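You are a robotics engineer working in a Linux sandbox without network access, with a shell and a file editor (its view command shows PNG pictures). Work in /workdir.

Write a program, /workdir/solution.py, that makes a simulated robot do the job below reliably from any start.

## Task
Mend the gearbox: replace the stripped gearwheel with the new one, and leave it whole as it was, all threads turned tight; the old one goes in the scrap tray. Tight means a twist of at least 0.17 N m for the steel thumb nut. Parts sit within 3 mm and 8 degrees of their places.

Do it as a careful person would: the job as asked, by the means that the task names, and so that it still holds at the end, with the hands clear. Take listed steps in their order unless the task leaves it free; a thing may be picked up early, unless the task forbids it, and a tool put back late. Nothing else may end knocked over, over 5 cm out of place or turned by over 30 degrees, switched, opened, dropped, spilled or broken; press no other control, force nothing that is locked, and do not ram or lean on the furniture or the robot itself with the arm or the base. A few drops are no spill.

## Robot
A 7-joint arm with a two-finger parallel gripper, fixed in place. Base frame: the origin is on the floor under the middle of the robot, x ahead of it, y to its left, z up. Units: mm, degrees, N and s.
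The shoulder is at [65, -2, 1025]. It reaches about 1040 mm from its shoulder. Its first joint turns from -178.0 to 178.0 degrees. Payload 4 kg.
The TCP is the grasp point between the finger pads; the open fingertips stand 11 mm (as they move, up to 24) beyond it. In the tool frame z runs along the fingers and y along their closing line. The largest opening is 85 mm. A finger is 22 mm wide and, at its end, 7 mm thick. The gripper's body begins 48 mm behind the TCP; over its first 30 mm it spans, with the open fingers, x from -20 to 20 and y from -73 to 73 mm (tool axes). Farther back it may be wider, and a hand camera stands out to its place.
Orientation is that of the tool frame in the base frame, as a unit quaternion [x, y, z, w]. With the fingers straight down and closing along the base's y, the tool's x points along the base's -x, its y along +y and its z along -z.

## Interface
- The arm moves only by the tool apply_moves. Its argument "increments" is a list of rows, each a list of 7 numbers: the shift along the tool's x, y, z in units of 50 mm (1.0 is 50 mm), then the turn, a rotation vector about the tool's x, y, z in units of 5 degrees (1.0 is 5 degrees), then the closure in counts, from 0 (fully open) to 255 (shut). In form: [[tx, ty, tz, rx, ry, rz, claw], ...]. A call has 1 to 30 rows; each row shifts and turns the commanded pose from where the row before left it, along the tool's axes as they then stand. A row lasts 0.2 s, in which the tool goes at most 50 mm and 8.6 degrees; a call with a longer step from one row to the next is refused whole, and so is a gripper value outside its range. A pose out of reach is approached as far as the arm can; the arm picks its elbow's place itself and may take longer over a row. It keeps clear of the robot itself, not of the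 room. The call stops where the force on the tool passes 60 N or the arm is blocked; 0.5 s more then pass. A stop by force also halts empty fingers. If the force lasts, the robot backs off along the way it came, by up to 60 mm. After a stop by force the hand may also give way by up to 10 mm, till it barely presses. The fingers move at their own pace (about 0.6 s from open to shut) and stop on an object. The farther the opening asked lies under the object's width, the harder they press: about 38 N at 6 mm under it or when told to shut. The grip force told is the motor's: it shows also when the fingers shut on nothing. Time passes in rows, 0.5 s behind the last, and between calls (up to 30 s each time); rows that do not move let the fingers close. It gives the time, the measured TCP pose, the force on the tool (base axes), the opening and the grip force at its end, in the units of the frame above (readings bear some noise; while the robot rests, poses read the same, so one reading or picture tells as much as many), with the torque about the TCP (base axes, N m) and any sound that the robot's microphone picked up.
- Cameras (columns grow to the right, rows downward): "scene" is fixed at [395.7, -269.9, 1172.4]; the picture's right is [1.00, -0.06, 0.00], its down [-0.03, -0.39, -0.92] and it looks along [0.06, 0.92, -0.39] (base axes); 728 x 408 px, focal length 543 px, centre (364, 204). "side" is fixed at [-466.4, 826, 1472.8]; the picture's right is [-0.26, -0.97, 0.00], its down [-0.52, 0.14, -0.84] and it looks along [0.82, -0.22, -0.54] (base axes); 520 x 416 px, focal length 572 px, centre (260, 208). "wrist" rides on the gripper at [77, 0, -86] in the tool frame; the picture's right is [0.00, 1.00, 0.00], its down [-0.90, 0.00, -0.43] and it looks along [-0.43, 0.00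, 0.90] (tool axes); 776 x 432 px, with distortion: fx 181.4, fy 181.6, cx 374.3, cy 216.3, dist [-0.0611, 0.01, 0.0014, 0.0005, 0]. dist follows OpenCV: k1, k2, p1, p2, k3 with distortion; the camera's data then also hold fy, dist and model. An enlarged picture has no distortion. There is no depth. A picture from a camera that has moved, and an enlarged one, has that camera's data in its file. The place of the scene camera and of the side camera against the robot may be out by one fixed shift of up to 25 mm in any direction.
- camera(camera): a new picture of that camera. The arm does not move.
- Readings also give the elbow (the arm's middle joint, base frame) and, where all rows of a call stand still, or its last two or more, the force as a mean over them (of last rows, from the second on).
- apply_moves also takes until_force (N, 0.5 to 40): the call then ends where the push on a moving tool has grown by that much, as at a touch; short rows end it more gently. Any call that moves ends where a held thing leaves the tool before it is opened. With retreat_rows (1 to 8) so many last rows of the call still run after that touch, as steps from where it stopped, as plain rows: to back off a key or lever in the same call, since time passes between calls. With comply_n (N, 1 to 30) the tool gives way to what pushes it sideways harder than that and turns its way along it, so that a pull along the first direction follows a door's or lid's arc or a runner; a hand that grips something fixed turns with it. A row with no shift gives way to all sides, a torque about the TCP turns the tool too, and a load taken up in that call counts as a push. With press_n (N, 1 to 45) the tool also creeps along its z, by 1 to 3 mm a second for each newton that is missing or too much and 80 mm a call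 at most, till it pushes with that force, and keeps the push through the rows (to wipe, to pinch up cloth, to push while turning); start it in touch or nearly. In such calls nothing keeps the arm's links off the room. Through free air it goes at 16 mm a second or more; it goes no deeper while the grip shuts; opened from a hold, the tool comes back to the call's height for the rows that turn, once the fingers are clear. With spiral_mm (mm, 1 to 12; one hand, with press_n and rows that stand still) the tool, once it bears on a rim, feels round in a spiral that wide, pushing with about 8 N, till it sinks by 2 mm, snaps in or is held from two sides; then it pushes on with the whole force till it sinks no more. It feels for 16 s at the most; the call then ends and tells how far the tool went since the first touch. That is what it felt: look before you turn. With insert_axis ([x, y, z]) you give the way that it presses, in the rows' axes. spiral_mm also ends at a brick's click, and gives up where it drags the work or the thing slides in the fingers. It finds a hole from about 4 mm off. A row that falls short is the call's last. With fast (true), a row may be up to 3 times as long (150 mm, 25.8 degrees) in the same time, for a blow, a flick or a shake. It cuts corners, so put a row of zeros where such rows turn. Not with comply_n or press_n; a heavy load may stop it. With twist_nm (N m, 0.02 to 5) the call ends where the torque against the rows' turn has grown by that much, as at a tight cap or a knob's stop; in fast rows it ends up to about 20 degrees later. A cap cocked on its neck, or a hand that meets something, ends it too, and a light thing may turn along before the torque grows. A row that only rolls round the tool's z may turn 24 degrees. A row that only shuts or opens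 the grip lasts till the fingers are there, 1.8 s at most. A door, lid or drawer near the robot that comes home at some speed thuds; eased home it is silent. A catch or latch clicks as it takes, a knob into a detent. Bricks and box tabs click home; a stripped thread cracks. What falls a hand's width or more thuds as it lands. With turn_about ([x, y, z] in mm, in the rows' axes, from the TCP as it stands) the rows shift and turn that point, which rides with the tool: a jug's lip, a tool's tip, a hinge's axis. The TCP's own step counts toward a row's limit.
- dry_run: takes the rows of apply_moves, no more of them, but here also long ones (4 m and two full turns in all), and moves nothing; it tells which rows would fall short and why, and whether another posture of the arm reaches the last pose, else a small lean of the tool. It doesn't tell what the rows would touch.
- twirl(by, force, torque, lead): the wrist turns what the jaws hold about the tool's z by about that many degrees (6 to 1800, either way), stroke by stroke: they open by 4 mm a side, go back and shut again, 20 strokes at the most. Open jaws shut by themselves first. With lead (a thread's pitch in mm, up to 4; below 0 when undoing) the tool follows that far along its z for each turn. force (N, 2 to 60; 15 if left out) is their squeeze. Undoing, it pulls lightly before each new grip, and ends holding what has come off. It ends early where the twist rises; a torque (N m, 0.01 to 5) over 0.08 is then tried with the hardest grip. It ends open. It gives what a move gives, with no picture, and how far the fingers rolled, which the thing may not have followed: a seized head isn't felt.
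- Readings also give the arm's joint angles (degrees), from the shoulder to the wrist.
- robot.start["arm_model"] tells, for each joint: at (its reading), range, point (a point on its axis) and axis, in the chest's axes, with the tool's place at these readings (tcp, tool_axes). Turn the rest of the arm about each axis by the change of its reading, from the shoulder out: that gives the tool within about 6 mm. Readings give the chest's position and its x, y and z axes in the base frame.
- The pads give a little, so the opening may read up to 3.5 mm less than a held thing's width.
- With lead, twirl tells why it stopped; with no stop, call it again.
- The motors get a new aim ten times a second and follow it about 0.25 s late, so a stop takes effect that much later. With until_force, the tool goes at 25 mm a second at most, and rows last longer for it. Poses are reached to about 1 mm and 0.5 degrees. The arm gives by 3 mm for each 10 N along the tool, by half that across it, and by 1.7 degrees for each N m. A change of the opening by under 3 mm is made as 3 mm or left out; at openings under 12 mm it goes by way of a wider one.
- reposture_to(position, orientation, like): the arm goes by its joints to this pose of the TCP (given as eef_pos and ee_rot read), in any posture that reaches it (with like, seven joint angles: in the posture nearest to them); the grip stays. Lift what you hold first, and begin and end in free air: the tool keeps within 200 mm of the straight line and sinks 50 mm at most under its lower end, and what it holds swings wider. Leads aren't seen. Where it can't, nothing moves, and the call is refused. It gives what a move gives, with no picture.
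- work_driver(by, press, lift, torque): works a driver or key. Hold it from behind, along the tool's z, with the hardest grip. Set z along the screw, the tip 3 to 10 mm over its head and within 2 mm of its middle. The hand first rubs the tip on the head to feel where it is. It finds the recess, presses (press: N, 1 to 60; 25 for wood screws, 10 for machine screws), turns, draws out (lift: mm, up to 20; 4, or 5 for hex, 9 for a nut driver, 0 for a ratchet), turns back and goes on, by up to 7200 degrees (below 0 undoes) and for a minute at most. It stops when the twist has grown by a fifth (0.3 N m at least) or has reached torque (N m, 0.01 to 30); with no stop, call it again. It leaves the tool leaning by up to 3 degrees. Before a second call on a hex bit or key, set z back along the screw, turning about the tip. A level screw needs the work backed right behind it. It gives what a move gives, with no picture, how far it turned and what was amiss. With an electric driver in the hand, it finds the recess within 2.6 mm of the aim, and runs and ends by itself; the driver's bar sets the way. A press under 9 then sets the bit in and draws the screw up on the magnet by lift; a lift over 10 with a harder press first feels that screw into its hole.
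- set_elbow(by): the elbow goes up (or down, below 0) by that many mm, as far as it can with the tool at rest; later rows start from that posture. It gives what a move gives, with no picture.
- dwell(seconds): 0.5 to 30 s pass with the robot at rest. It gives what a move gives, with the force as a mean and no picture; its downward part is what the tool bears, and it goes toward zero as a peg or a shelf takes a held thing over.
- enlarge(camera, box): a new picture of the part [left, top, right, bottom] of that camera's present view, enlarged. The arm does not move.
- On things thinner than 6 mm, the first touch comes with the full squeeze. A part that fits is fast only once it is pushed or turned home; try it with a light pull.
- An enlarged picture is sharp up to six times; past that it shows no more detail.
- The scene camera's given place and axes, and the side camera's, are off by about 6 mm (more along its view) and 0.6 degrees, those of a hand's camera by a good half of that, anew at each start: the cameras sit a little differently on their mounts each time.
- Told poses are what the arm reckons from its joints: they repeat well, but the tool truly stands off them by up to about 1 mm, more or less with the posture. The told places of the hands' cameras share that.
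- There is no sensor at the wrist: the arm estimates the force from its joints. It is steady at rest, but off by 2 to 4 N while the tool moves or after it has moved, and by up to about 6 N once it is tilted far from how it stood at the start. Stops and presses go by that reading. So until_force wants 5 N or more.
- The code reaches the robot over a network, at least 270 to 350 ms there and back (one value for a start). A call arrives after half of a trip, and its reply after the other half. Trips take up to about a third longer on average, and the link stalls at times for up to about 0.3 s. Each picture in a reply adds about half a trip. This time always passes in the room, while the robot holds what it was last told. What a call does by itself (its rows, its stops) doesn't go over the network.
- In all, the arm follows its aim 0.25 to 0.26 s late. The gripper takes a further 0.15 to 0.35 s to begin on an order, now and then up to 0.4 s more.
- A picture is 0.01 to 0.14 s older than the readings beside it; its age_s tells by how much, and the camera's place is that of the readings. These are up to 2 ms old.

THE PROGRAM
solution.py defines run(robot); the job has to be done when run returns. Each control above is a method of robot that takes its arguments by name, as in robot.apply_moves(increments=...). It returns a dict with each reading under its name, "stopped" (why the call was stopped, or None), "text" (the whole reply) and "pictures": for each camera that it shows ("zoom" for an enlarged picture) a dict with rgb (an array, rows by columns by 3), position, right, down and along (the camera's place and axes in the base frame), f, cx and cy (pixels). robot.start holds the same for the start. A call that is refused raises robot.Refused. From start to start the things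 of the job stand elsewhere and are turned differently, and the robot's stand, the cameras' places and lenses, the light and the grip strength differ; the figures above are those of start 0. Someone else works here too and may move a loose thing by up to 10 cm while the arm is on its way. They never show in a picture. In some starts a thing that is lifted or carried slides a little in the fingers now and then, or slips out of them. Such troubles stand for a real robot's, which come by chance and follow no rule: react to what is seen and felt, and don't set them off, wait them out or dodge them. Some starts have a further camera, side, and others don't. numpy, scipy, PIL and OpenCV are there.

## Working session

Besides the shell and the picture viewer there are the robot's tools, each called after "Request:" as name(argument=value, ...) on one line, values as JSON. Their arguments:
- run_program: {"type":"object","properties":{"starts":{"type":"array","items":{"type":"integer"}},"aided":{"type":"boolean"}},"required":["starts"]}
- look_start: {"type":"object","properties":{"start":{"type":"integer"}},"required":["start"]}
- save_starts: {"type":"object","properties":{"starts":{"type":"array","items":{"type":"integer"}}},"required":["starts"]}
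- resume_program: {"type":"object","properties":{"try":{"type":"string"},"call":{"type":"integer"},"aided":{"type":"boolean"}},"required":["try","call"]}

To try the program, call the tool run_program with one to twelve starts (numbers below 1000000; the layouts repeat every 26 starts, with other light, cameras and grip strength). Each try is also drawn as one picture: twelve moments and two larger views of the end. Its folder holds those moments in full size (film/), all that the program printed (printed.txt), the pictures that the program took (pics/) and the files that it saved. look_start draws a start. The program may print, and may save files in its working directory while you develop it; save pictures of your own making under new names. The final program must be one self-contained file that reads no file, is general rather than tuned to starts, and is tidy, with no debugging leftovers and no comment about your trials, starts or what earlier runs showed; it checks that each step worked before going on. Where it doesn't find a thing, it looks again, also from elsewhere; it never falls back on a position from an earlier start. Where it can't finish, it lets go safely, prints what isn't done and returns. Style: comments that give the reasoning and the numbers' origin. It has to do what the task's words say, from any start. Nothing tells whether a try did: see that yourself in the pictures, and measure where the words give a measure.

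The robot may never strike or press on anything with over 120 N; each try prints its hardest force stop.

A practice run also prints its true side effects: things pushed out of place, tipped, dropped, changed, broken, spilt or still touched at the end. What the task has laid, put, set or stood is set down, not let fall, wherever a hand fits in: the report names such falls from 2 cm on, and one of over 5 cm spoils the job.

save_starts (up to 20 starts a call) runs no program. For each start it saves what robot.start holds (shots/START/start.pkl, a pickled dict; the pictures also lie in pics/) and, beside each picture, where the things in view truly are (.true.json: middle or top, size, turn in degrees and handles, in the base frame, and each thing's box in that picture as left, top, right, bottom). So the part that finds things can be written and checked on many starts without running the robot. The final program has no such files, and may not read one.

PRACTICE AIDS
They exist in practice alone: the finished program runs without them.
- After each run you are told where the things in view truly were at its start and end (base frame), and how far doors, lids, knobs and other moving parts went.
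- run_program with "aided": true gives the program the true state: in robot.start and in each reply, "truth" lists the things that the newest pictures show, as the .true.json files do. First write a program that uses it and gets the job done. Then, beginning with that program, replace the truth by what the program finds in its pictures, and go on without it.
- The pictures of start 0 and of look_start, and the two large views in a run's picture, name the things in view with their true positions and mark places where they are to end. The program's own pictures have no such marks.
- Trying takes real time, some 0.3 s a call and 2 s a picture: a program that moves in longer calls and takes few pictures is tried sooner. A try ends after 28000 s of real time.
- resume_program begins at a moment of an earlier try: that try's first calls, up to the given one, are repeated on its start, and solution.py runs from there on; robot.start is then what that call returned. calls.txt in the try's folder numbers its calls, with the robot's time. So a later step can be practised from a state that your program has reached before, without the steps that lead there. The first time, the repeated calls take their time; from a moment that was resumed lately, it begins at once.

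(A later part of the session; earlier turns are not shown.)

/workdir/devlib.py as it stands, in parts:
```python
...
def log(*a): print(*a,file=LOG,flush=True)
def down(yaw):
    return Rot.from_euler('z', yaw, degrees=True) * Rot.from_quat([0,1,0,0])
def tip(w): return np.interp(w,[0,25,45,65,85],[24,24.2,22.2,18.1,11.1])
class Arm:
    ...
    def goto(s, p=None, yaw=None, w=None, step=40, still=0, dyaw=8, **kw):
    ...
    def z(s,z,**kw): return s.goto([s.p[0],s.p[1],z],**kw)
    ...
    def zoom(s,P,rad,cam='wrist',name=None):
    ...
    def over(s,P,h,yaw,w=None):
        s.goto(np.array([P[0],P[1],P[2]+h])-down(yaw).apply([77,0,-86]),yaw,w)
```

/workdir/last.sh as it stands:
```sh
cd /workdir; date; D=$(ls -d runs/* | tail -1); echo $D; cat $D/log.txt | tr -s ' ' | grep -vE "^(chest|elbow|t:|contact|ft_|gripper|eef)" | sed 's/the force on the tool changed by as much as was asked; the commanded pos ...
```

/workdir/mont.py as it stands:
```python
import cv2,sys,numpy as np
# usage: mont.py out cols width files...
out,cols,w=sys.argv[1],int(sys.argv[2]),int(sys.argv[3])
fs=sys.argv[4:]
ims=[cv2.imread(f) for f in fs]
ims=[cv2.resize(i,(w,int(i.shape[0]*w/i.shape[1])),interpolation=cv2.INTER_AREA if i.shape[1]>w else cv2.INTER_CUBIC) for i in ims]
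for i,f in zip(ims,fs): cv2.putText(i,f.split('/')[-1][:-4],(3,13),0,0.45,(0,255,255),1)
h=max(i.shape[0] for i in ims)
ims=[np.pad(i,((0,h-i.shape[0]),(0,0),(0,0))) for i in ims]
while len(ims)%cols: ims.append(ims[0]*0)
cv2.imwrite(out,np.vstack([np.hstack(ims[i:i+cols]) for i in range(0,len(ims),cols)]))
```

```bash
bash /workdir/last.sh | cut -c1-190 | awk 'NR<60 || NR>100'
```

```text
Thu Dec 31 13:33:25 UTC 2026
runs/007_start0
go t 2.9 rt 2 j7 89.5 [498.95 502.35 870. ] -45 err [ 0.25 -0.35 -0.2 ] [ 0.04 0.11 -0.03] F [-0.3, -0.4, 0.0] T [0.12, -0.1, -0.01] w 62.4 0.0 
go t 4.8 rt 3 j7 90.3 [498.95 502.35 827. ] -45 err [-0.65 0.45 -0.7 ] [ 0.11 -0.04 -0.03] F [-1.4, -0.1, 0.1] T [0.13, -0.13, 0.04] w 62.4 0.1 
go t 7.0 rt 8 j7 90.4 [498.95 502.35 827. ] -45 err [-0.75 0.45 0. ] [ 0.11 -0.04 -0.03] F [-1.7, -0.3, 0.1] T [0.11, -0.12, 0.0] w 45.9 37.5 
go t 8.8 rt 11 j7 90.1 [498.95 502.35 852. ] -45 err [-0.45 -0.35 0.4 ] [ 0.17 -0.19 -0.03] F [-1.9, -0.3, -1.3] T [0.08, -0.22, -0.04] w 45.9 37.1 
go t 11.1 rt 13 j7 86.7 [394.65 465.23 852. ] -45 err [0.65 0.97 0.21] [ 0.11 -0.04 -0.03] F [-0.8, 0.1, -0.9] T [0.03, -0.16, 0.05] w 45.9 36.9 
go t 13.2 rt 15 j7 86.8 [394.65 465.23 779. ] -45 err [-0.65 0.37 -0.1 ] [ 0.11 -0.04 -0.03] F [-1.8, -0.5, -0.2] T [0.18, -0.22, -0.02] w 45.9 36.7 
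go t 15.4 rt 18 j7 86.8 [394.65 465.23 774.9 ] -45 err [-0.05 0.87 0. ] [ 0.11 -0.04 -0.03] F [-1.5, 0.4, 0.7] T [-0.04, -0.2, -0.01] w 45.9 37.4 stopped in row 6: touch
go t 16.9 rt 19 j7 86.8 [394.65 465.23 774.9 ] -45 err [-0.05 -0.13 0.1 ] [ 0.11 -0.04 -0.03] F [-1.0, 0.2, 0.4] T [-0.05, -0.28, -0.01] w 62.4 0.1 
go t 18.4 rt 20 j7 85.3 [394.65 465.23 860. ] -45 err [-0.15 0.17 0. ] [ 0.17 -0.19 -0.03] F [-2.5, 0.4, -0.9] T [-0.04, -0.36, 0.11] w 62.4 0.0 
go t 21.8 rt 22 j7 2.0 [461.82 539.48 850. ] -135 err [0.38 0.62 0.4 ] [-0.11 -0.04 -0.23] F [-1.7, 0.2, -0.4] T [0.01, -0.21, 0.09] w 34.3 0.1 
go t 25.6 rt 25 j7 -151.0 [461.82 539.48 850. ] -300.0 err [0.08 0.32 0.2 ] [-0.3 -0.17 0. ] F [-1.7, 0.3, -0.4] T [0.04, -0.3, 0.05] w 34.3 0.1 
go t 27.3 rt 26 j7 -149.7 [461.82 539.48 816.19] -300.0 err [-0.92 0.32 -0.29] [-0.2 -0.11 0.1 ] F [-1.3, 1.0, 0.0] T [-0.14, -0.17, 0.0] w 34.3 0.0 
go t 29.4 rt 31 j7 -149.8 [461.82 539.48 816.19] -300.0 err [-0.72 0.62 0.21] [-0.2 -0.11 0.1 ] F [-0.9, 0.3, -0.5] T [-0.02, -0.16, -0.03] w 23.2 37.1 
go t 35.4 rt 52 j7 136.6 [461.82 539.48 816.19] 30.0 err [-0.22 0.52 1.51] [-0.03 0.11 -0.09] F [-2.4, -0.4, 2.5] T [-0.16, -0.13, 0.04] w 23.2 36.8 
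go t 36.9 rt 55 j7 136.6 [461.82 539.48 817.11] 30.0 err [-0.12 0.22 0.09] [-0.03 0.11 -0.09] F [-0.9, 0.2, 0.6] T [-0.09, -0.11, 0.0] w 31.3 0.2 
go t 43.1 rt 59 j7 -151.0 [461.82 539.48 817.11] -300.0 err [-0.62 0.52 0.39] [ 0. -0. 0.] F [-0.2, 1.2, 0.6] T [-0.12, 0.03, 0.0] w 31.3 0.2 
go t 45.0 rt 64 j7 -151.1 [461.82 539.48 817.11] -300.0 err [-0.42 0.42 0.79] [ 0. -0. -0.1] F [-0.4, 1.1, 1.0] T [-0.08, -0.09, -0.01] w 23.2 37.1 
go t 51.2 rt 87 j7 136.9 [461.82 539.48 817.11] 30.0 err [-0.62 0.52 1.79] [ 0.03 -0.11 0.27] F [-2.8, -1.3, 3.0] T [0.04, -0.07, 0.05] w 23.2 36.6 
go t 53.0 rt 90 j7 136.5 [461.82 539.48 818.03] 30.0 err [-0.02 0.62 0.27] [ 0.03 -0.11 -0.2 ] F [-2.1, 0.5, 0.5] T [-0.05, -0.22, 0.02] w 31.3 0.0 
go t 59.1 rt 94 j7 -151.2 [461.82 539.48 818.03] -300.0 err [-0.22 0.62 0.57] [ 0.06 -0.1 -0.25] F [-0.4, -1.3, -0.4] T [0.18, -0.11, 0.02] w 31.3 0.1 
go t 61.3 rt 98 j7 -151.0 [461.82 539.48 818.03] -300.0 err [-0.42 0.72 0.47] [0.1 0.06 0. ] F [-0.7, -0.4, -0.4] T [0.14, -0.01, 0.14] w 23.2 37.0 
go t 67.5 rt 118 j7 137.0 [461.82 539.48 818.03] 30.0 err [-0.42 0.82 1.77] [0. 0. 0.27] F [-2.8, -0.8, 2.5] T [0.15, -0.28, -0.04] w 23.2 37.0 
go t 69.0 rt 121 j7 136.6 [461.82 539.48 818.94] 30.0 err [-0.42 0.22 -0.04] [0. 0. 0.02] F [-0.3, -0.2, 0.5] T [0.07, 0.02, 0.02] w 31.3 0.0 
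go t 75.0 rt 125 j7 -151.3 [461.82 539.48 818.94] -300.0 err [-0.62 0.42 0.36] [-0.1 -0.06 -0.16] F [-1.8, 0.4, 2.0] T [0.07, -0.29, 0.04] w 31.3 0.0 
go t 77.3 rt 130 j7 -151.1 [461.82 539.48 818.94] -300.0 err [-0.72 0.42 0.06] [-0.06 0.1 0.1 ] F [-3.7, -0.2, 1.1] T [0.02, -0.2, 0.08] w 23.2 36.8 
go t 83.4 rt 148 j7 136.8 [461.82 539.48 818.94] 30.0 err [-0.62 0.32 1.16] [ 0.03 -0.11 0.16] F [-4.3, -1.5, 1.3] T [-0.11, 0.03, 0.0] w 23.2 37.3 
go t 85.3 rt 152 j7 136.5 [461.82 539.48 819.86] 30.0 err [-0.52 0.42 0.44] [ 0.03 -0.11 -0.2 ] F [-1.2, 0.3, -0.2] T [-0.06, -0.15, 0.03] w 31.3 0.0 
go t 91.4 rt 156 j7 -151.3 [461.82 539.48 819.86] -300.0 err [-0.32 0.22 -0.16] [-0.04 -0.16 -0.1 ] F [-0.1, 0.1, 0.0] T [0.0, 0.06, -0.03] w 31.3 0.1 
go t 93.5 rt 160 j7 -151.2 [461.82 539.48 819.86] -300.0 err [-0.62 0.32 -0.06] [-0.16 0.04 0.16] F [-3.2, -0.5, 0.9] T [0.02, -0.13, -0.01] w 23.2 36.8 
go t 99.7 rt 178 j7 136.7 [461.82 539.48 819.86] 30.0 err [-0.82 0.62 1.14] [-0.08 -0.14 0.02] F [-3.6, -0.4, 1.6] T [-0.08, -0.26, -0.13] w 23.2 37.1 
go t 101.3 rt 182 j7 136.6 [461.82 539.48 823.28] 30.0 err [-0.82 0.62 -2.18] [ 0.03 -0.11 0.02] F [-1.7, 1.2, -4.8] T [-0.01, -0.29, -0.11] w 23.2 36.5 
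go t 102.9 rt 184 j7 136.7 [461.82 539.48 820.78] 30.0 err [-0.12 0.02 0.22] [ 0.03 -0.11 0.02] F [-1.3, 0.9, 0.4] T [-0.02, -0.09, 0.03] w 31.3 0.2 
go t 109.2 rt 188 j7 -151.1 [461.82 539.48 820.78] -300.0 err [-0.62 0.22 0.22] [ 0. -0. 0.] F [-0.8, 0.5, 0.6] T [-0.02, -0.09, -0.01] w 31.3 0.1 
go t 111.4 rt 193 j7 -151.0 [461.82 539.48 820.78] -300.0 err [-0.62 0.12 0.52] [-0.06 0.1 0.1 ] F [-3.4, -0.5, 1.6] T [0.04, -0.09, -0.01] w 23.2 37.1 
go t 117.5 rt 212 j7 137.0 [461.82 539.48 820.78] 30.0 err [-0.72 0.32 1.52] [-0.03 0.11 0.16] F [-5.7, -2.1, 1.7] T [-0.06, -0.15, -0.09] w 23.2 36.7 
go t 119.1 rt 216 j7 137.0 [461.82 539.48 824.19] 30.0 err [-0.72 0.32 -1.89] [-0.03 0.11 0.16] F [-4.6, -0.4, -3.4] T [0.0, -0.18, -0.08] w 23.2 37.1 
go t 120.7 rt 219 j7 136.9 [461.82 539.48 821.69] 30.0 err [ 0.18 0.62 -0.09] [-0.03 0.11 -0.09] F [-1.0, 0.3, 0.4] T [0.01, -0.05, 0.09] w 31.3 0.0 
go t 126.7 rt 223 j7 -151.7 [461.82 539.48 821.69] -300.0 err [-0.72 0.32 0.01] [-0.1 -0.06 -0.41] F [0.5, -0.8, -0.8] T [0.21, 0.04, -0.01] w 31.3 0.1 
go t 128.4 rt 226 j7 -151.5 [461.82 539.48 821.69] -300.0 err [-0.82 0.32 0.01] [-0.16 0.04 -0.1 ] F [-2.6, -1.5, -0.6] T [0.17, -0.02, -0.04] w 23.2 36.7 
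go t 134.7 rt 244 j7 136.6 [461.82 539.48 821.69] 30.0 err [-0.52 0.52 0.61] [ 0.14 -0.08 -0.09] F [0.0, 0.1, 1.3] T [0.0, -0.01, 0.11] w 23.2 37.4 
go t 136.2 rt 248 j7 136.7 [461.82 539.48 825.11] 30.0 err [-0.52 0.52 0.29] [ 0.14 -0.08 -0.09] F [-0.3, 0.1, -0.4] T [0.1, -0.07, -0.03] w 23.2 36.7 
 TRUE [([462.0, 540.0, 805.0], 105.0, 0), ([596.0, 405.0, 796.0], -45.0, 0)]
go t 138.2 rt 253 j7 137.7 [461.82 539.48 850. ] 30.0 err [-0.32 -0.18 0.3 ] [ 0.14 -0.08 -0.09] F [-2.0, 0.1, -3.1] T [0.0, -0.25, 0.03] w 23.2 36.9 
go t 140.2 rt 256 j7 79.9 [461.82 539.48 850. ] -45 err [-0.42 0.72 0.2 ] [ 0.02 -0.26 -0.03] F [-0.6, -0.5, 0.4] T [0.08, -0.11, 0.0] w 23.2 36.9 
go t 142.9 rt 260 j7 83.1 [437.08 422.8 850. ] -45 err [-0.28 0.1 0.9 ] [ 0.32 -0.13 0.23] F [-1.1, -0.3, 0.9] T [0.06, -0.06, 0.02] w 23.2 36.9 
go t 144.1 rt 262 j7 83.2 [437.08 422.8 771. ] -45 err [ 0.12 0.6 -0.1 ] [ 0.04 0.11 -0.18] F [-0.9, -0.1, -0.4] T [0.12, -0.12, 0.03] w 23.2 36.9 
go t 146.2 rt 265 j7 83.1 [437.08 422.8 767.2 ] -45 err [0.02 0.2 0. ] [ 0.04 0.11 -0.18] F [-0.6, 0.2, 1.3] T [0.01, -0.1, 0.07] w 23.2 36.6 stopped in row 6: touch
go t 147.7 rt 266 j7 83.1 [437.08 422.8 767.2 ] -45 err [0.02 0.3 0. ] [ 0.04 0.11 -0.18] F [-0.4, 0.4, 1.0] T [0.04, -0.08, 0.07] w 34.3 0.0 
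go t 149.2 rt 267 j7 83.2 [437.08 422.8 860. ] -45 err [ 0.22 -0.4 0.3 ] [ 0.04 0.11 -0.18] F [-1.6, 0.5, -0.1] T [0.01, -0.19, 0.02] w 34.3 0.0 
go t 152.5 rt 270 j7 13.4 [596.18 405.12 850. ] -135 err [0.22 0.28 0.3 ] [-0.11 -0.04 -0.23] F [-1.3, 0.7, 0.5] T [-0.02, -0.22, 0.04] w 34.3 0.0 
go t 156.4 rt 273 j7 -137.7 [596.18 405.12 850. ] -300.0 err [-0.08 0.28 0.3 ] [ 0.02 -0.26 0.1 ] F [-0.4, -0.7, 0.2] T [0.28, -0.11, -0.03] w 34.3 0.0 
go t 158.1 rt 274 j7 -136.8 [596.18 405.12 816.19] -300.0 err [-0.48 0.78 0.01] [ 0.02 -0.26 0.1 ] F [0.0, -0.6, 1.0] T [0.17, 0.11, 0.11] w 34.3 0.1 
go t 160.4 rt 280 j7 -136.8 [596.18 405.12 816.19] -300.0 err [-0.78 0.78 0.01] [ 0. -0. 0.1] F [-4.2, -0.3, 1.9] T [0.05, -0.07, 0.14] w 23.2 37.3 
go t 166.5 rt 302 j7 149.3 [596.18 405.12 816.19] 30.0 err [-0.58 0.78 1.31] [ 0.17 -0.19 0.02] F [-2.5, -2.0, 1.4] T [0.28, -0.08, 0.03] w 23.2 37.2 
go t 168.3 rt 304 j7 149.1 [596.18 405.12 817.11] 30.0 err [-0.08 0.18 0.19] [ 0.17 -0.19 0.02] F [0.0, 0.2, 1.2] T [-0.02, 0.02, 0.03] w 31.3 0.1 
go t 174.4 rt 308 j7 -138.7 [596.18 405.12 817.11] -300.0 err [0.12 0.48 0.19] [ 0. -0. 0.] F [0.0, 0.1, 0.7] T [0.02, 0.0, -0.06] w 31.3 0.1 
go t 176.6 rt 313 j7 -138.7 [596.18 405.12 817.11] -300.0 err [-0.58 0.48 -0.01] [0.1 0.06 0. ] F [-3.1, 0.2, 1.2] T [-0.07, 0.0, 0.0] w 23.2 36.6 
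```

View /workdir/pics/m.png

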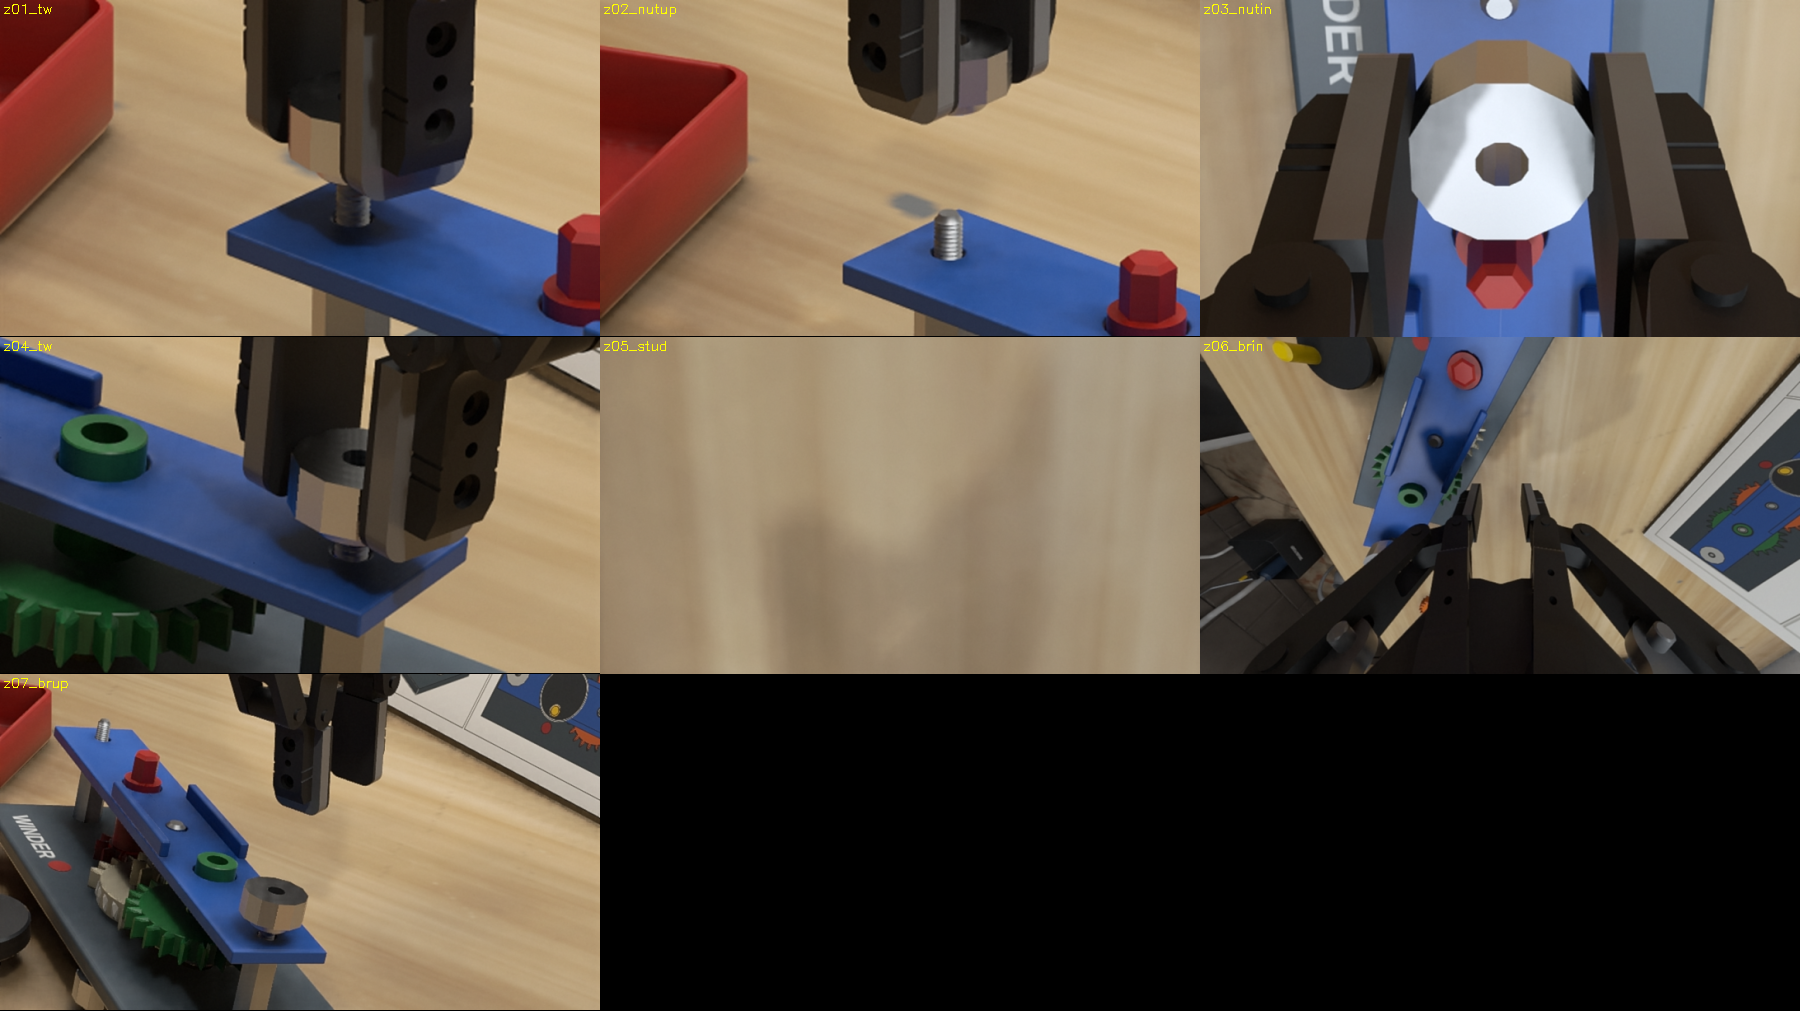

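```bash
cd /workdir
sed -n 66,80p runs/007_start0/calls.txt; bash last.sh | cut -c1-170 | sed -n 72,80p
```

```text
66 207.4 s apply_moves
67 209.7 s apply_moves
68 215.8 s apply_moves
69 217.6 s apply_moves
70 223.8 s apply_moves
71 226.1 s apply_moves
72 232.3 s apply_moves
73 233.8 s apply_moves
74 234.2 s enlarge
75 235.8 s apply_moves
76 237.8 s apply_moves
77 239.5 s apply_moves
78 240.9 s apply_moves
79 242.9 s apply_moves
80 244.9 s apply_moves
go t 232.3 rt 434 j7 149.7 [596.18 405.12 819.86] 30.0 err [-0.28 0.68 1.64] [-0.08 -0.14 0.13] F [-2.2, 0.1, 4.2] T [-0.11, 0.0, 0.04] w 23.2 36.3 
go t 233.8 rt 438 j7 149.5 [596.18 405.12 823.28] 30.0 err [-0.28 0.68 -1.68] [-0.08 -0.14 0.02] F [-0.2, 1.2, -2.7] T [-0.08, -0.03, 0.09] w 23.2 36.8 
 TRUE [([438.0, 423.0, 747.0], 30.0, 0), ([596.0, 405.0, 801.0], 165.0, 0)]
go t 235.8 rt 444 j7 150.5 [596.18 405.12 850. ] 30.0 err [-0.68 0.48 -0.9 ] [-0.6 -0.4 0.02] F [-2.1, 2.1, -11.3] T [-0.32, -0.24, -0.01] w 24.0 37.7 
go t 237.8 rt 450 j7 90.5 [596.18 405.12 850. ] -45 err [-0.08 1.18 0.8 ] [ 0.23 -0.34 0.23] F [-0.5, 0.8, -8.2] T [-0.03, -0.16, 0.03] w 23.2 36.6 
go t 239.5 rt 458 j7 79.3 [472.43 387.45 850. ] -45 err [ 2.07 -2.65 1.8 ] [-0.53 0.22 -0.18] F [2.6, -3.3, -7.2] T [0.0, 0.33, -0.09] w 23.2 37.6 
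go t 240.9 rt 466 j7 78.8 [484.5 388. 824.4] -45.4 err [0. 0. 0.] [0. 0. 0.] F [-0.7, 0.6, -2.7] T [0.02, -0.01, 0.1] w 24.0 37.8 stops so far: 1, the hardest at 76 N
stopped in row 2: the force on the tool passed its limit at 76 N (the readings are from after the stop); the commanded pose is now the measured one
go t 242.9 rt 473 j7 79.4 [484.5 388. 825. ] -45.4 err [-0.4 -0.8 0. ] [0.15 0.06 0. ] F [-1.2, 1.1, -4.6] T [0.09, 0.1, -0.03] w 24.0 37.6 stops so far: 1, the hardest a
```

```bash
cd /workdir; cat > exph.py <<'E'
B = np.array([529.0,472.3,0]); U=np.array([1,-1,0])/2**.5; V=np.array([1,1,0])/2**.5
G=lambda u,v,z: B+u*U+v*V+[0,0,z]
def tr(r,n): log('   TRUE',[(t['name'][:8],t['centre'],t['yaw'],t['tilt']) for t in r['truth'] if n in t['name'] and 'centre' in t])
def setdown(a,P,ztcp,w,yaw=None):
    a.goto([P[0],P[1],a.p[2]],yaw,dyaw=8.5); a.z(ztcp+4); a.z(ztcp-5,step=1.5,until_force=6); a.goto(w=w); a.z(860)
E
cat > exp.py <<'E'
def run(robot):
    a = Arm(robot); a.cams={'scene':robot.camera(camera='scene')['pictures']['scene']}
    a.p=G(95,0,819.86); a.yaw=30; a.R=down(30); z=820.8
    for i in range(2):
        a.z(z,w=31)
        a.goto(yaw=-300,dyaw=23.9)
        a.goto(w=16)
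        z+=330/360
        a.goto(yaw=30,dyaw=23.9)
    a.z(z+5,still=2)
    r=a.zoom(G(95,0,800),30,name='tw'); tr(r,'')
    a.z(850,step=10)
    a.goto(yaw=-45,dyaw=23.9)
    setdown(a,G(10,-100,0),767,34)
    a.over(G(95,0,789),130,-45); a.zoom(G(95,0,789),22,name='stud')
    a.goto(G(0,0,850),-45,52)
    a.z(784+tip(38),step=10)
    a.goto(w=30)
    a.zoom(a.p-[0,0,15],110,name='brin')
    a.z(a.p[2]+30,step=2,until_force=15)
    r=a.zoom(G(0,0,790),70,'scene',name='brup'); tr(r,'')
    setdown(a,G(0,-170,0),763,52)
    a.over(G(0,0,780),150,-135); a.zoom(G(0,0,780),70,name='open')
    a.goto(G(0,0,850),-45,28)
    a.z(775+tip(16),step=10)
    a.goto(w=8)
    a.z(a.p[2]+35,step=3,until_force=15)
    a.zoom(a.p-[0,0,20],20,name='spin')
    setdown(a,G(45,-100,0),766,28)
    a.over(G(21,0,770),150,-135); a.zoom(G(10,0,770),42,name='gears')
    a.goto(G(42.5,0,850),-45,28)
    a.z(777+tip(16),step=10)
    a.goto(w=8)
    a.z(a.p[2]+45,step=3,until_force=15)
    a.zoom(a.p-[0,0,30],35,name='outin')
    setdown(a,G(0,110,0),779,28)
    a.over(G(-15,0,770),150,-135); r=a.zoom(G(-15,0,770),40,name='old'); tr(r,'')
    a.goto(G(0,0,850),-45,42)
    a.z(763+tip(28),step=10)
    a.goto(w=18)
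    a.z(a.p[2]+55,step=3,until_force=15)
    r=a.zoom(a.p-[0,0,25],35,name='oldin'); tr(r,'')
    setdown(a,[347,672],779,42)
    a.over(G(0,0,780),150,-135); a.zoom(G(0,0,780),70,name='empty')
    a.zoom(G(0,0,775),60,'scene',name='empty')
    a.over([631,233,755],130,-135); r=a.zoom([631,233,755],36,name='new'); tr(r,'')
E
cat devlib.py exph.py exp.py > solution.py
```

```text
(no output)
```

Request:
resume_program(try="007_start0", call=72, aided=true)

```text
start 0: the program ran to its end; ended at 381 s after 72 calls; force stops 0; side effects: none; picture: runs/008_start0/film.png
truly, at the start (base frame, mm): drive pinion middle [499.0, 502.0, 778.0], turned -45.0 degrees; gearwheel middle [631.0, 233.0, 750.0], turned -46.0 degrees; output gear middle [559.0, 442.0, 778.0], turned -45.0 degrees; gear bridge middle [529.0, 472.0, 790.0], turned -45.0 degrees; crank wheel middle [499.0, 502.0, 812.0], turned -45.0 degrees; steel thumb nut middle [462.0, 540.0, 796.0], turned -45.0 degrees; steel thumb nut middle [596.0, 405.0, 796.0], turned -45.0 degrees; stripped gearwheel middle [530.0, 474.0, 762.0], turned -45.0 degrees; scrap top [347.0, 672.0, 744.0], turned -24.0 degrees; scrap tray middle [347.0, 672.0, 754.0], turned -24.0 degrees; roller cheek middle [125.0, 748.0, 750.0], turned -32.0 degrees
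truly, at the end (base frame, mm): drive pinion middle [499.0, 503.0, 778.0], turned -45.0 degrees; gearwheel middle [631.0, 233.0, 750.0], turned -46.0 degrees; shaft spacer middle [560.0, 443.0, 757.0], turned -46.0 degrees; shaft spacer middle [490.0, 370.0, 745.0], turned -45.0 degrees; output gear middle [586.0, 502.0, 763.0], turned -45.0 degrees; gear bridge middle [409.0, 353.0, 746.0], turned -45.0 degrees; crank wheel middle [395.0, 465.0, 760.0], turned -45.0 degrees; steel thumb nut middle [438.0, 423.0, 747.0], turned 30.0 degrees; steel thumb nut middle [466.0, 394.0, 747.0], turned 30.0 degrees; stripped gearwheel middle [531.0, 474.0, 762.0], turned -45.0 degrees; scrap top [347.0, 672.0, 744.0], turned -24.0 degrees; gearbox base middle [529.0, 473.0, 769.0], turned -45.0 degrees
```

```bash
bash /workdir/last.sh | grep -E "TRUE|touch| 3[0-9]\.[0-9] $|UTC|runs" | cut -c1-700 | sed 's/err.*F/F/'
```

```text
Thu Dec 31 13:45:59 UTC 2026
runs/008_start0
go t 242.7 rt 413 j7 -138.4 [596.18 405.12 820.8 ] -300 F [-3.7, 0.2, 0.7] T [0.03, -0.18, 0.01] w 23.2 37.2 
go t 248.8 rt 431 j7 151.7 [596.18 405.12 820.8 ] 30 F [-6.4, -0.4, 1.2] T [-0.12, -0.12, -0.06] w 23.2 37.1 
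go t 259.4 rt 445 j7 -136.4 [596.18 405.12 821.72] -300 F [-4.4, -0.2, 0.7] T [0.14, -0.22, -0.03] w 23.2 36.9 
go t 265.5 rt 464 j7 149.5 [596.18 405.12 821.72] 30 F [-2.9, -1.1, 2.1] T [0.21, -0.13, 0.02] w 23.2 36.7 
go t 267.0 rt 467 j7 149.3 [596.18 405.12 827.63] 30 F [-1.1, -0.6, -2.5] T [0.09, -0.08, 0.0] w 23.2 37.0 
 TRUE [('drive pi', [499.0, 503.0, 778.0], -45.0, 0), ('gearwhee', [631.0, 233.0, 750.0], -46.0, 0), ('output g', [559.0, 442.0, 778.0], -45.0, 0), ('gear bri', [529.0, 473.0, 790.0], -45.0, 0), ('crank wh', [395.0, 465.0, 760.0], -45.0, 0), ('steel th', [438.0, 423.0, 747.0], 30.0, 0), ('steel th', [596.0, 405.0, 807.0], 105.0, 0), ('stripped', [530.0, 474.0, 762.0], -45.0, 0), ('gearbox ', [529.0, 473.0, 769.0], -45.0, 0), ('gearbox ', [695.0, 758.0, 873.0], -63.0, 0), ('scrap tr', [347.0, 672.0, 754.0], -24.0, 0)]
go t 269.1 rt 470 j7 150.3 [596.18 405.12 850. ] 30 F [-1.2, 0.3, -1.5] T [-0.04, -0.13, 0.0] w 23.2 36.9 
go t 271.4 rt 473 j7 88.5 [596.18 405.12 850. ] -45 F [-1.9, -1.5, -1.0] T [0.33, -0.2, -0.03] w 23.2 36.4 
go t 273.3 rt 475 j7 75.1 [465.36 394.52 850. ] -45 F [0.6, -0.2, -0.9] T [0.12, 0.17, -0.01] w 23.2 37.3 
go t 274.7 rt 477 j7 72.9 [465.36 394.52 771. ] -45 F [-0.6, 0.5, 0.0] T [0.02, 0.02, 0.03] w 23.2 36.9 
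go t 276.9 rt 479 j7 72.9 [465.36 394.52 767.5 ] -45 F [-0.4, -0.1, 0.2] T [0.07, 0.03, -0.03] w 23.2 37.0 stopped in row 6: touch
go t 288.4 rt 490 j7 79.4 [529. 472.3 806.9] -45 F [0.1, 0.6, -0.6] T [-0.05, 0.06, 0.02] w 38.1 37.6 
go t 292.8 rt 498 j7 80.0 [529. 472.3 836.9] -45 F [-1.0, -0.6, -1.7] T [0.08, -0.17, -0.02] w 38.1 37.6 
 TRUE [('drive pi', [499.0, 503.0, 778.0], -45.0, 0), ('gearwhee', [631.0, 233.0, 750.0], -46.0, 0), ('shaft sp', [529.0, 473.0, 778.0], -45.0, 0), ('output g', [559.0, 442.0, 778.0], -45.0, 0), ('gear bri', [530.0, 472.0, 820.0], -45.0, 0), ('crank wh', [395.0, 465.0, 760.0], -45.0, 0), ('steel th', [438.0, 423.0, 747.0], 30.0, 0), ('steel th', [466.0, 394.0, 747.0], 30.0, 0), ('stripped', [530.0, 474.0, 762.0], -45.0, 0), ('gearbox ', [529.0, 473.0, 769.0], -45.0, 0), ('scrap tr', [347.0, 672.0, 754.0], -24.0, 0), ('gearbox ', [695.0, 758.0, 873.0], -63.0, 0)]
go t 295.4 rt 502 j7 71.2 [408.79 352.09 836.9 ] -45 F [-0.7, 0.9, -1.6] T [-0.1, 0.01, 0.0] w 38.1 37.4 
go t 296.7 rt 504 j7 68.1 [408.79 352.09 767. ] -45 F [-0.8, 0.1, 0.0] T [-0.02, -0.14, 0.14] w 38.1 37.6 
go t 298.8 rt 507 j7 68.0 [408.79 352.09 763.2 ] -45 F [-0.2, -0.3, -0.1] T [0.12, -0.02, 0.07] w 38.1 37.4 stopped in row 6: touch
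go t 321.7 rt 526 j7 77.5 [490.11 369.77 766. ] -45 F [-1.3, -0.4, 0.1] T [0.18, -0.07, 0.07] w 15.9 23.1 stopped in row 6: touch
go t 345.0 rt 550 j7 88.1 [606.78 550.08 785.3 ] -45 F [-2.2, -0.4, 1.3] T [0.04, -0.2, 0.05] w 15.9 25.9 stopped in row 4: touch
 TRUE [('drive pi', [499.0, 503.0, 778.0], -45.0, 0), ('gearwhee', [631.0, 233.0, 750.0], -46.0, 0), ('shaft sp', [490.0, 370.0, 745.0], -45.0, 0), ('output g', [586.0, 502.0, 763.0], -45.0, 13), ('gear bri', [409.0, 353.0, 746.0], -45.0, 0), ('crank wh', [395.0, 465.0, 760.0], -45.0, 0), ('steel th', [438.0, 423.0, 747.0], 30.0, 0), ('steel th', [466.0, 394.0, 747.0], 30.0, 0), ('stripped', [531.0, 474.0, 762.0], -45.0, 0), ('gearbox ', [529.0, 473.0, 769.0], -45.0, 0), ('scrap tr', [347.0, 672.0, 754.0], -24.0, 0), ('gearbox ', [695.0, 758.0, 873.0], -63.0, 0)]
 TRUE [('drive pi', [499.0, 503.0, 778.0], -45.0, 0), ('gearwhee', [631.0, 233.0, 750.0], -46.0, 0), ('shaft sp', [560.0, 443.0, 757.0], -46.0, 0), ('shaft sp', [490.0, 370.0, 745.0], -45.0, 0), ('output g', [586.0, 502.0, 763.0], -45.0, 13), ('gear bri', [409.0, 353.0, 746.0], -45.0, 0), ('crank wh', [395.0, 465.0, 760.0], -45.0, 0), ('steel th', [438.0, 423.0, 747.0], 30.0, 0), ('steel th', [466.0, 394.0, 747.0], 30.0, 0), ('stripped', [531.0, 474.0, 762.0], -45.0, 0), ('gearbox ', [529.0, 473.0, 769.0], -45.0, 0), ('scrap tr', [347.0, 672.0, 754.0], -24.0, 0), ('gearbox ', [695.0, 758.0, 873.0], -63.0, 0)]
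 TRUE [('drive pi', [499.0, 503.0, 778.0], -45.0, 0), ('gearwhee', [631.0, 233.0, 750.0], -46.0, 0), ('output g', [586.0, 502.0, 763.0], -45.0, 13), ('gear bri', [409.0, 353.0, 746.0], -45.0, 0), ('crank wh', [395.0, 465.0, 760.0], -45.0, 0), ('steel th', [438.0, 423.0, 747.0], 30.0, 0), ('steel th', [466.0, 394.0, 747.0], 30.0, 0), ('stripped', [531.0, 474.0, 762.0], -45.0, 0), ('gearbox ', [529.0, 473.0, 769.0], -45.0, 0)]
```

View /workdir/pics/m.png

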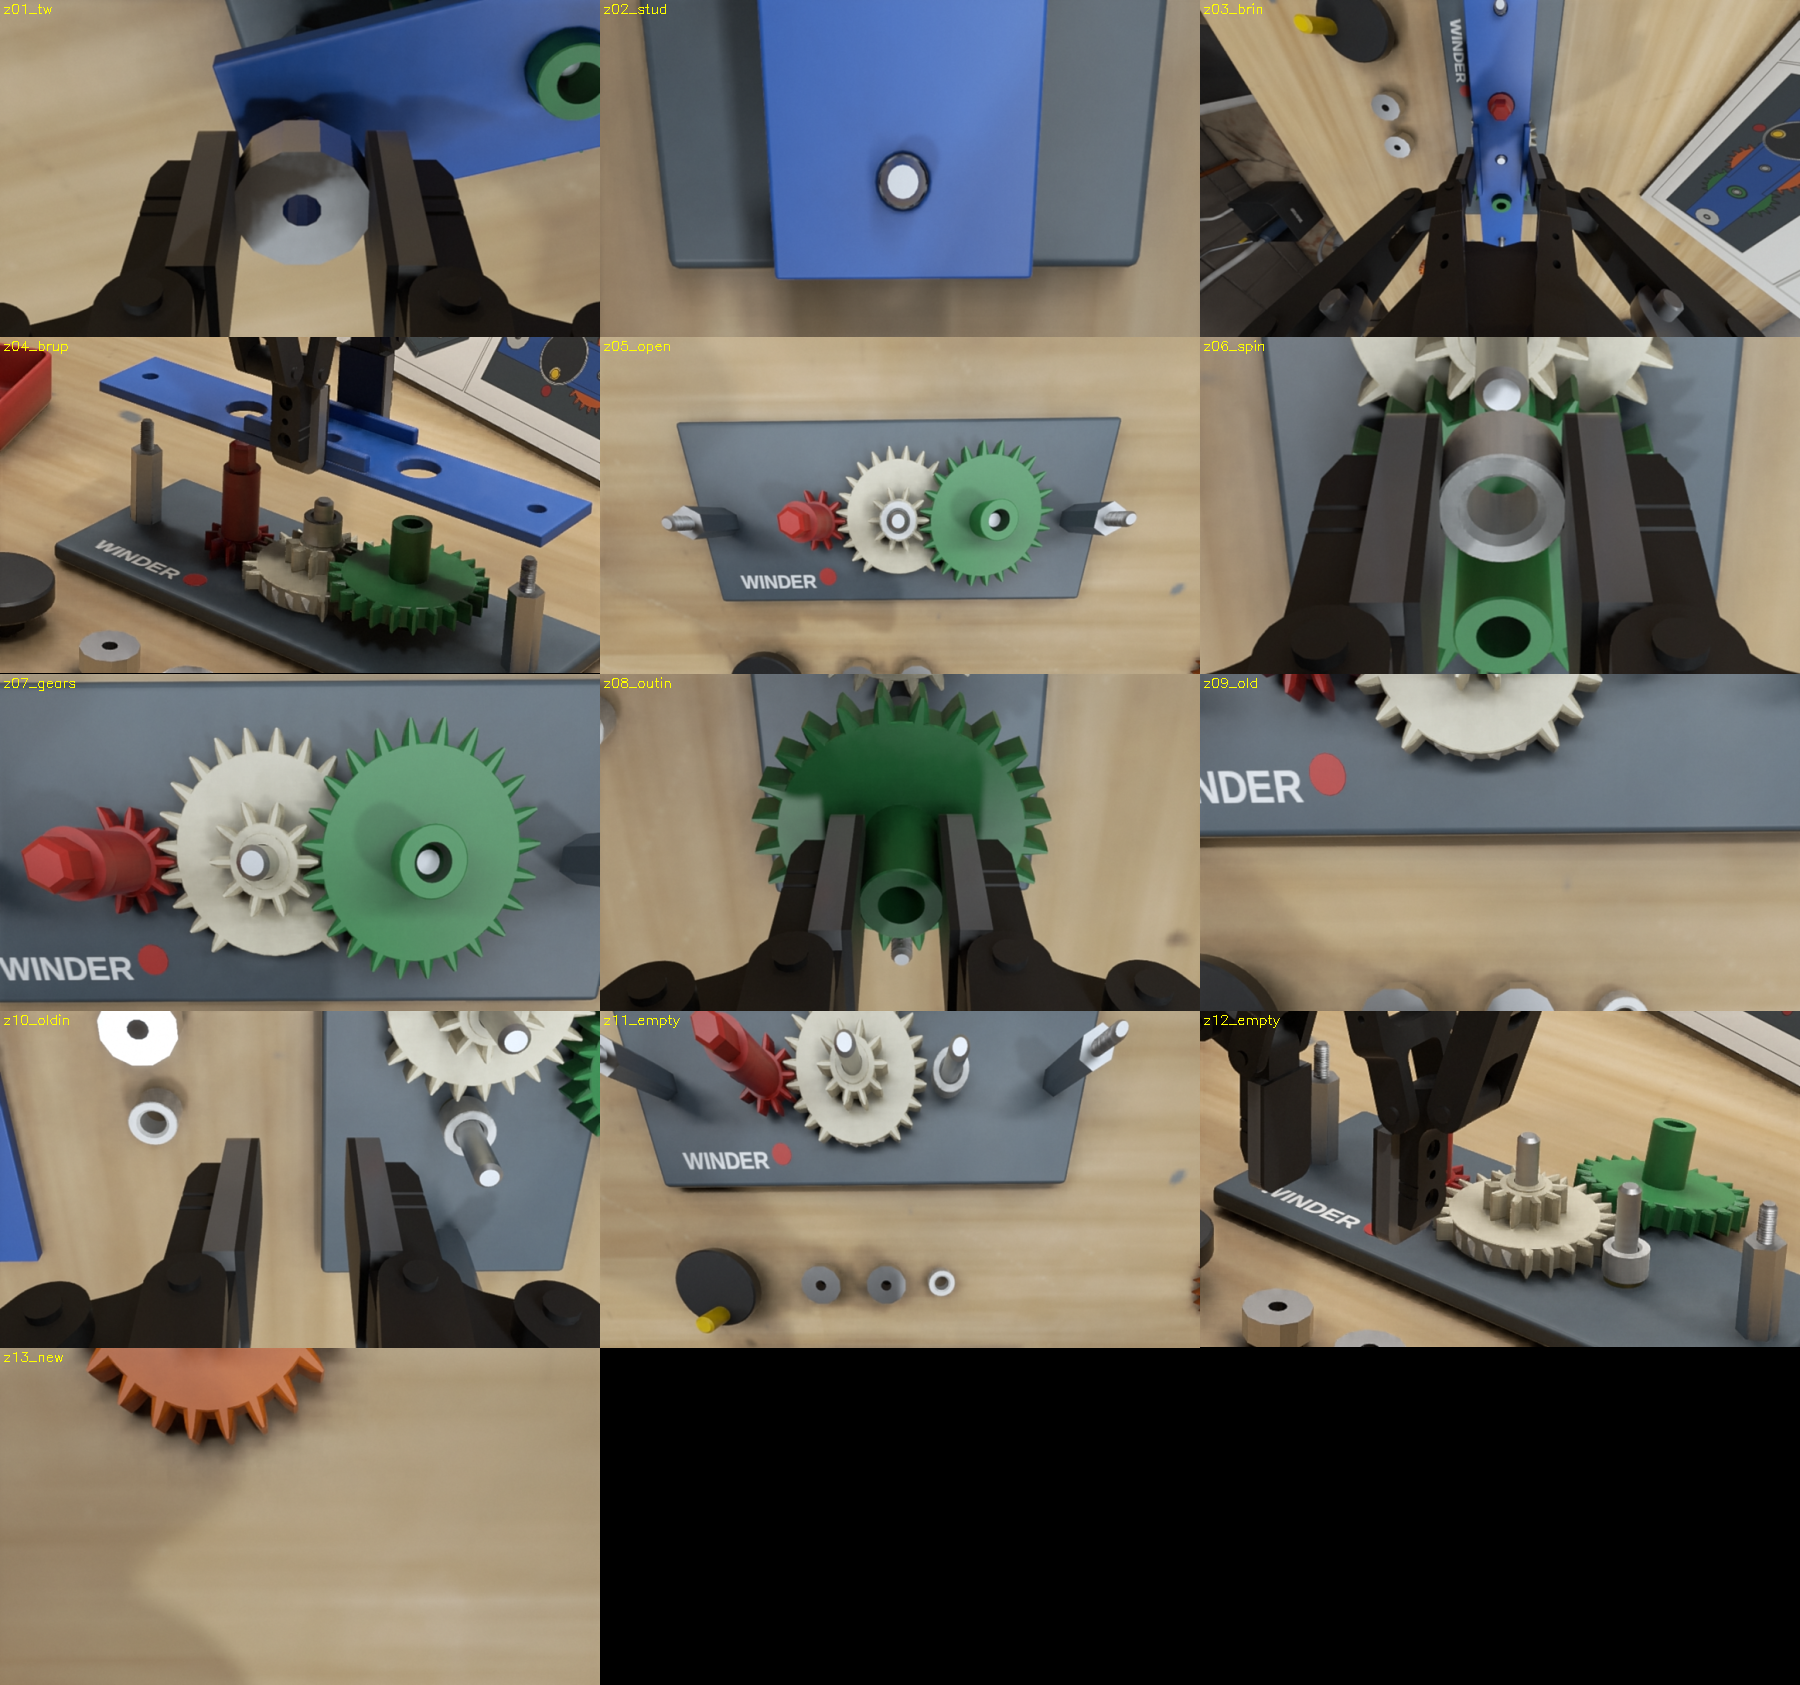

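```bash
bash /workdir/last.sh | grep -v TRUE | sed -n 38,58p | cut -c1-260
```

```text
go t 324.8 rt 528 j7 79.8 [490.11 369.77 860. ] -45 err [0.29 0.33 0.3 ] [ 0.11 -0.04 -0.03] F [-0.6, 0.1, -2.3] T [0.01, -0.06, -0.04] w 28.1 0.0 
go t 328.2 rt 530 j7 0.2 [489.4 403. 834. ] -135 err [ 0.3 0.6 -0.6] [-0.11 -0.04 0.03] F [-1.5, -0.9, 1.2] T [0.19, -0.25, 0.07] w 28.1 0.0 
go t 332.0 rt 534 j7 84.7 [559.05 442.25 850. ] -45 err [ 0.75 0.35 -1.1 ] [-0.04 -0.11 -0.13] F [-0.8, 0.0, -0.7] T [0.09, -0.15, 0.07] w 28.1 0.0 
go t 333.9 rt 535 j7 83.7 [559.05 442.25 801.13] -45 err [ 0.55 0.25 -1.63] [-0.19 -0.17 -0.28] F [-0.6, -0.3, -0.3] T [0.22, -0.06, 0.15] w 28.1 0.1 
go t 335.4 rt 537 j7 83.7 [559.05 442.25 801.13] -45 err [ 0.45 0.45 -1.23] [-0.04 -0.11 -0.28] F [-0.9, -0.6, 0.3] T [0.22, 0.02, 0.04] w 15.9 25.7 
go t 339.3 rt 542 j7 84.4 [559.05 442.25 846.13] -45 err [ 0.65 0.65 -0.63] [-0.04 -0.11 -0.18] F [-1.0, -0.5, -0.8] T [0.16, -0.13, -0.01] w 15.9 25.4 
go t 341.8 rt 545 j7 90.6 [606.78 550.08 846.13] -45 err [-23.08 -49.68 -1.73] [ 0.02 -0.26 -0.18] F [-0.9, -0.1, -0.4] T [0.12, -0.15, 0.07] w 15.9 25.6 
go t 343.2 rt 547 j7 87.7 [606.78 550.08 783. ] -45 err [-21.88 -49.48 2.3 ] [ 0.08 -0.41 -0.28] F [-1.9, 0.6, 6.5] T [-0.06, 0.0, 0.04] w 15.9 25.6 
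go t 345.0 rt 550 j7 88.1 [606.78 550.08 785.3 ] -45 err [-21.78 -49.68 0. ] [-0.04 -0.11 -0.28] F [-2.2, -0.4, 1.3] T [0.04, -0.2, 0.05] w 15.9 25.9 stopped in row 4: touch
go t 346.4 rt 551 j7 87.9 [606.78 550.08 785.3 ] -45 err [-22.28 -49.18 -0.3 ] [ 0.32 -0.13 -0.18] F [-1.6, -0.8, -0.2] T [0.22, -0.22, 0.04] w 28.1 0.2 
go t 348.0 rt 553 j7 90.9 [606.78 550.08 860. ] -45 err [-23.78 -51.08 -0.5 ] [ 0.38 -0.28 -0.18] F [-1.0, -0.4, 0.0] T [0.16, -0.13, 0.04] w 28.1 0.1 
go t 351.9 rt 555 j7 -0.3 [463.95 428.46 834. ] -135 err [-22.45 -50.36 -1.7 ] [ 0.19 -0.17 0.03] F [-1.1, 0.6, 0.4] T [0.12, -0.16, 0.01] w 28.1 0.1 
go t 355.7 rt 558 j7 79.6 [529. 472.3 850. ] -45 err [-22.3 -50.3 -2.1] [0.15 0.06 0.08] F [-1.9, -0.6, 0.0] T [0.19, -0.2, 0.01] w 42.1 0.1 
go t 358.0 rt 560 j7 78.2 [529. 472.3 786.9] -45 err [-22.2 -49.7 -1.7] [ 0.11 -0.04 -0.03] F [-0.6, -0.3, 0.6] T [0.12, -0.16, 0.08] w 42.1 0.1 
go t 359.5 rt 561 j7 78.2 [529. 472.3 786.9] -45 err [-22.3 -49.8 -1.9] [ 0.21 -0.09 -0.03] F [-0.5, -0.3, 0.6] T [0.13, -0.13, 0.11] w 18.1 0.1 
go t 364.2 rt 564 j7 79.2 [529. 472.3 841.9] -45 err [-22.3 -49.5 -1.1] [ 0.21 -0.09 -0.03] F [-1.4, -0.3, -0.6] T [0.23, -0.17, 0.05] w 18.1 0.1 
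go t 367.0 rt 566 j7 59.9 [347. 672. 841.9] -45 err [-22.6 -49.7 -1.4] [-0.04 -0.11 -0.03] F [-2.1, -0.8, -0.3] T [0.23, -0.3, 0.1] w 18.1 0.1 
go t 368.3 rt 567 j7 59.1 [347. 672. 783.] -45 err [-22.3 -49.3 -0.6] [ 0.21 -0.09 -0.18] F [-1.7, 0.2, 0.7] T [0.09, -0.33, 0.08] w 18.1 0.0 
go t 370.4 rt 569 j7 59.1 [347. 672. 774.] -45 err [-22. -48.9 -1.1] [ 0.11 -0.04 -0.18] F [-1.2, -1.0, 1.3] T [0.21, -0.09, 0.15] w 18.1 0.0 
go t 372.0 rt 570 j7 59.1 [347. 672. 774.] -45 err [-21.9 -48.9 -0.7] [ 0.21 -0.09 -0.18] F [-1.2, -0.9, 1.2] T [0.2, -0.08, 0.15] w 42.1 0.0 
go t 373.5 rt 571 j7 60.4 [347. 672. 860.] -45 err [-22.5 -49.7 -1.2] [ 0.11 -0.04 -0.18] F [-1.4, 0.3, -0.9] T [0.07, -0.22, 0.11] w 42.1 0.2 
```

```bash
cd /workdir
cat > exp.py <<'E'
def run(robot):
    global B
    a = Arm(robot); a.cams=robot.start['pictures']
    T = {t['name']: t for t in robot.start['truth']}
    B = np.array(T['gear bridge']['centre'])*[1,1,0]
    a.goto(G(0,-130,1000),-135)
    r=a.zoom(G(0,-40,740),230,name='overview')
    T.update({t['name']: t for t in r['truth']})
    for yaw in (-45,-135,-225,-300):
        a.goto(G(0,-10,870),yaw,dyaw=8.5 if yaw==-45 else 23.9,still=1)
        a.zoom(G(0,0,775),125 if yaw!=-135 else 70,name='cal')
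    for u,v,z in ((-70,-77,880),(70,-77,880),(0,-77,860)):
        a.goto(G(u,v,z),-135,still=1)
        a.zoom(G(0,0,775),72,name='cal')
    a.goto(G(0,-100,780),w=25); a.z(755,step=1.5,until_force=6); a.z(860)
    P=T['gearwheel']['centre']
    a.over([P[0],P[1],755],190,-135); a.over([P[0],P[1],755],140,-135); a.zoom([P[0],P[1],755],38,name='new')
    a.z(900)
    P=T['scrap tray']['centre']
    a.over([P[0],P[1],760],220,-135); a.zoom([P[0],P[1],760],100,name='tray')
E
cat devlib.py exph.py exp.py > solution.py
```

```text
(no output)
```

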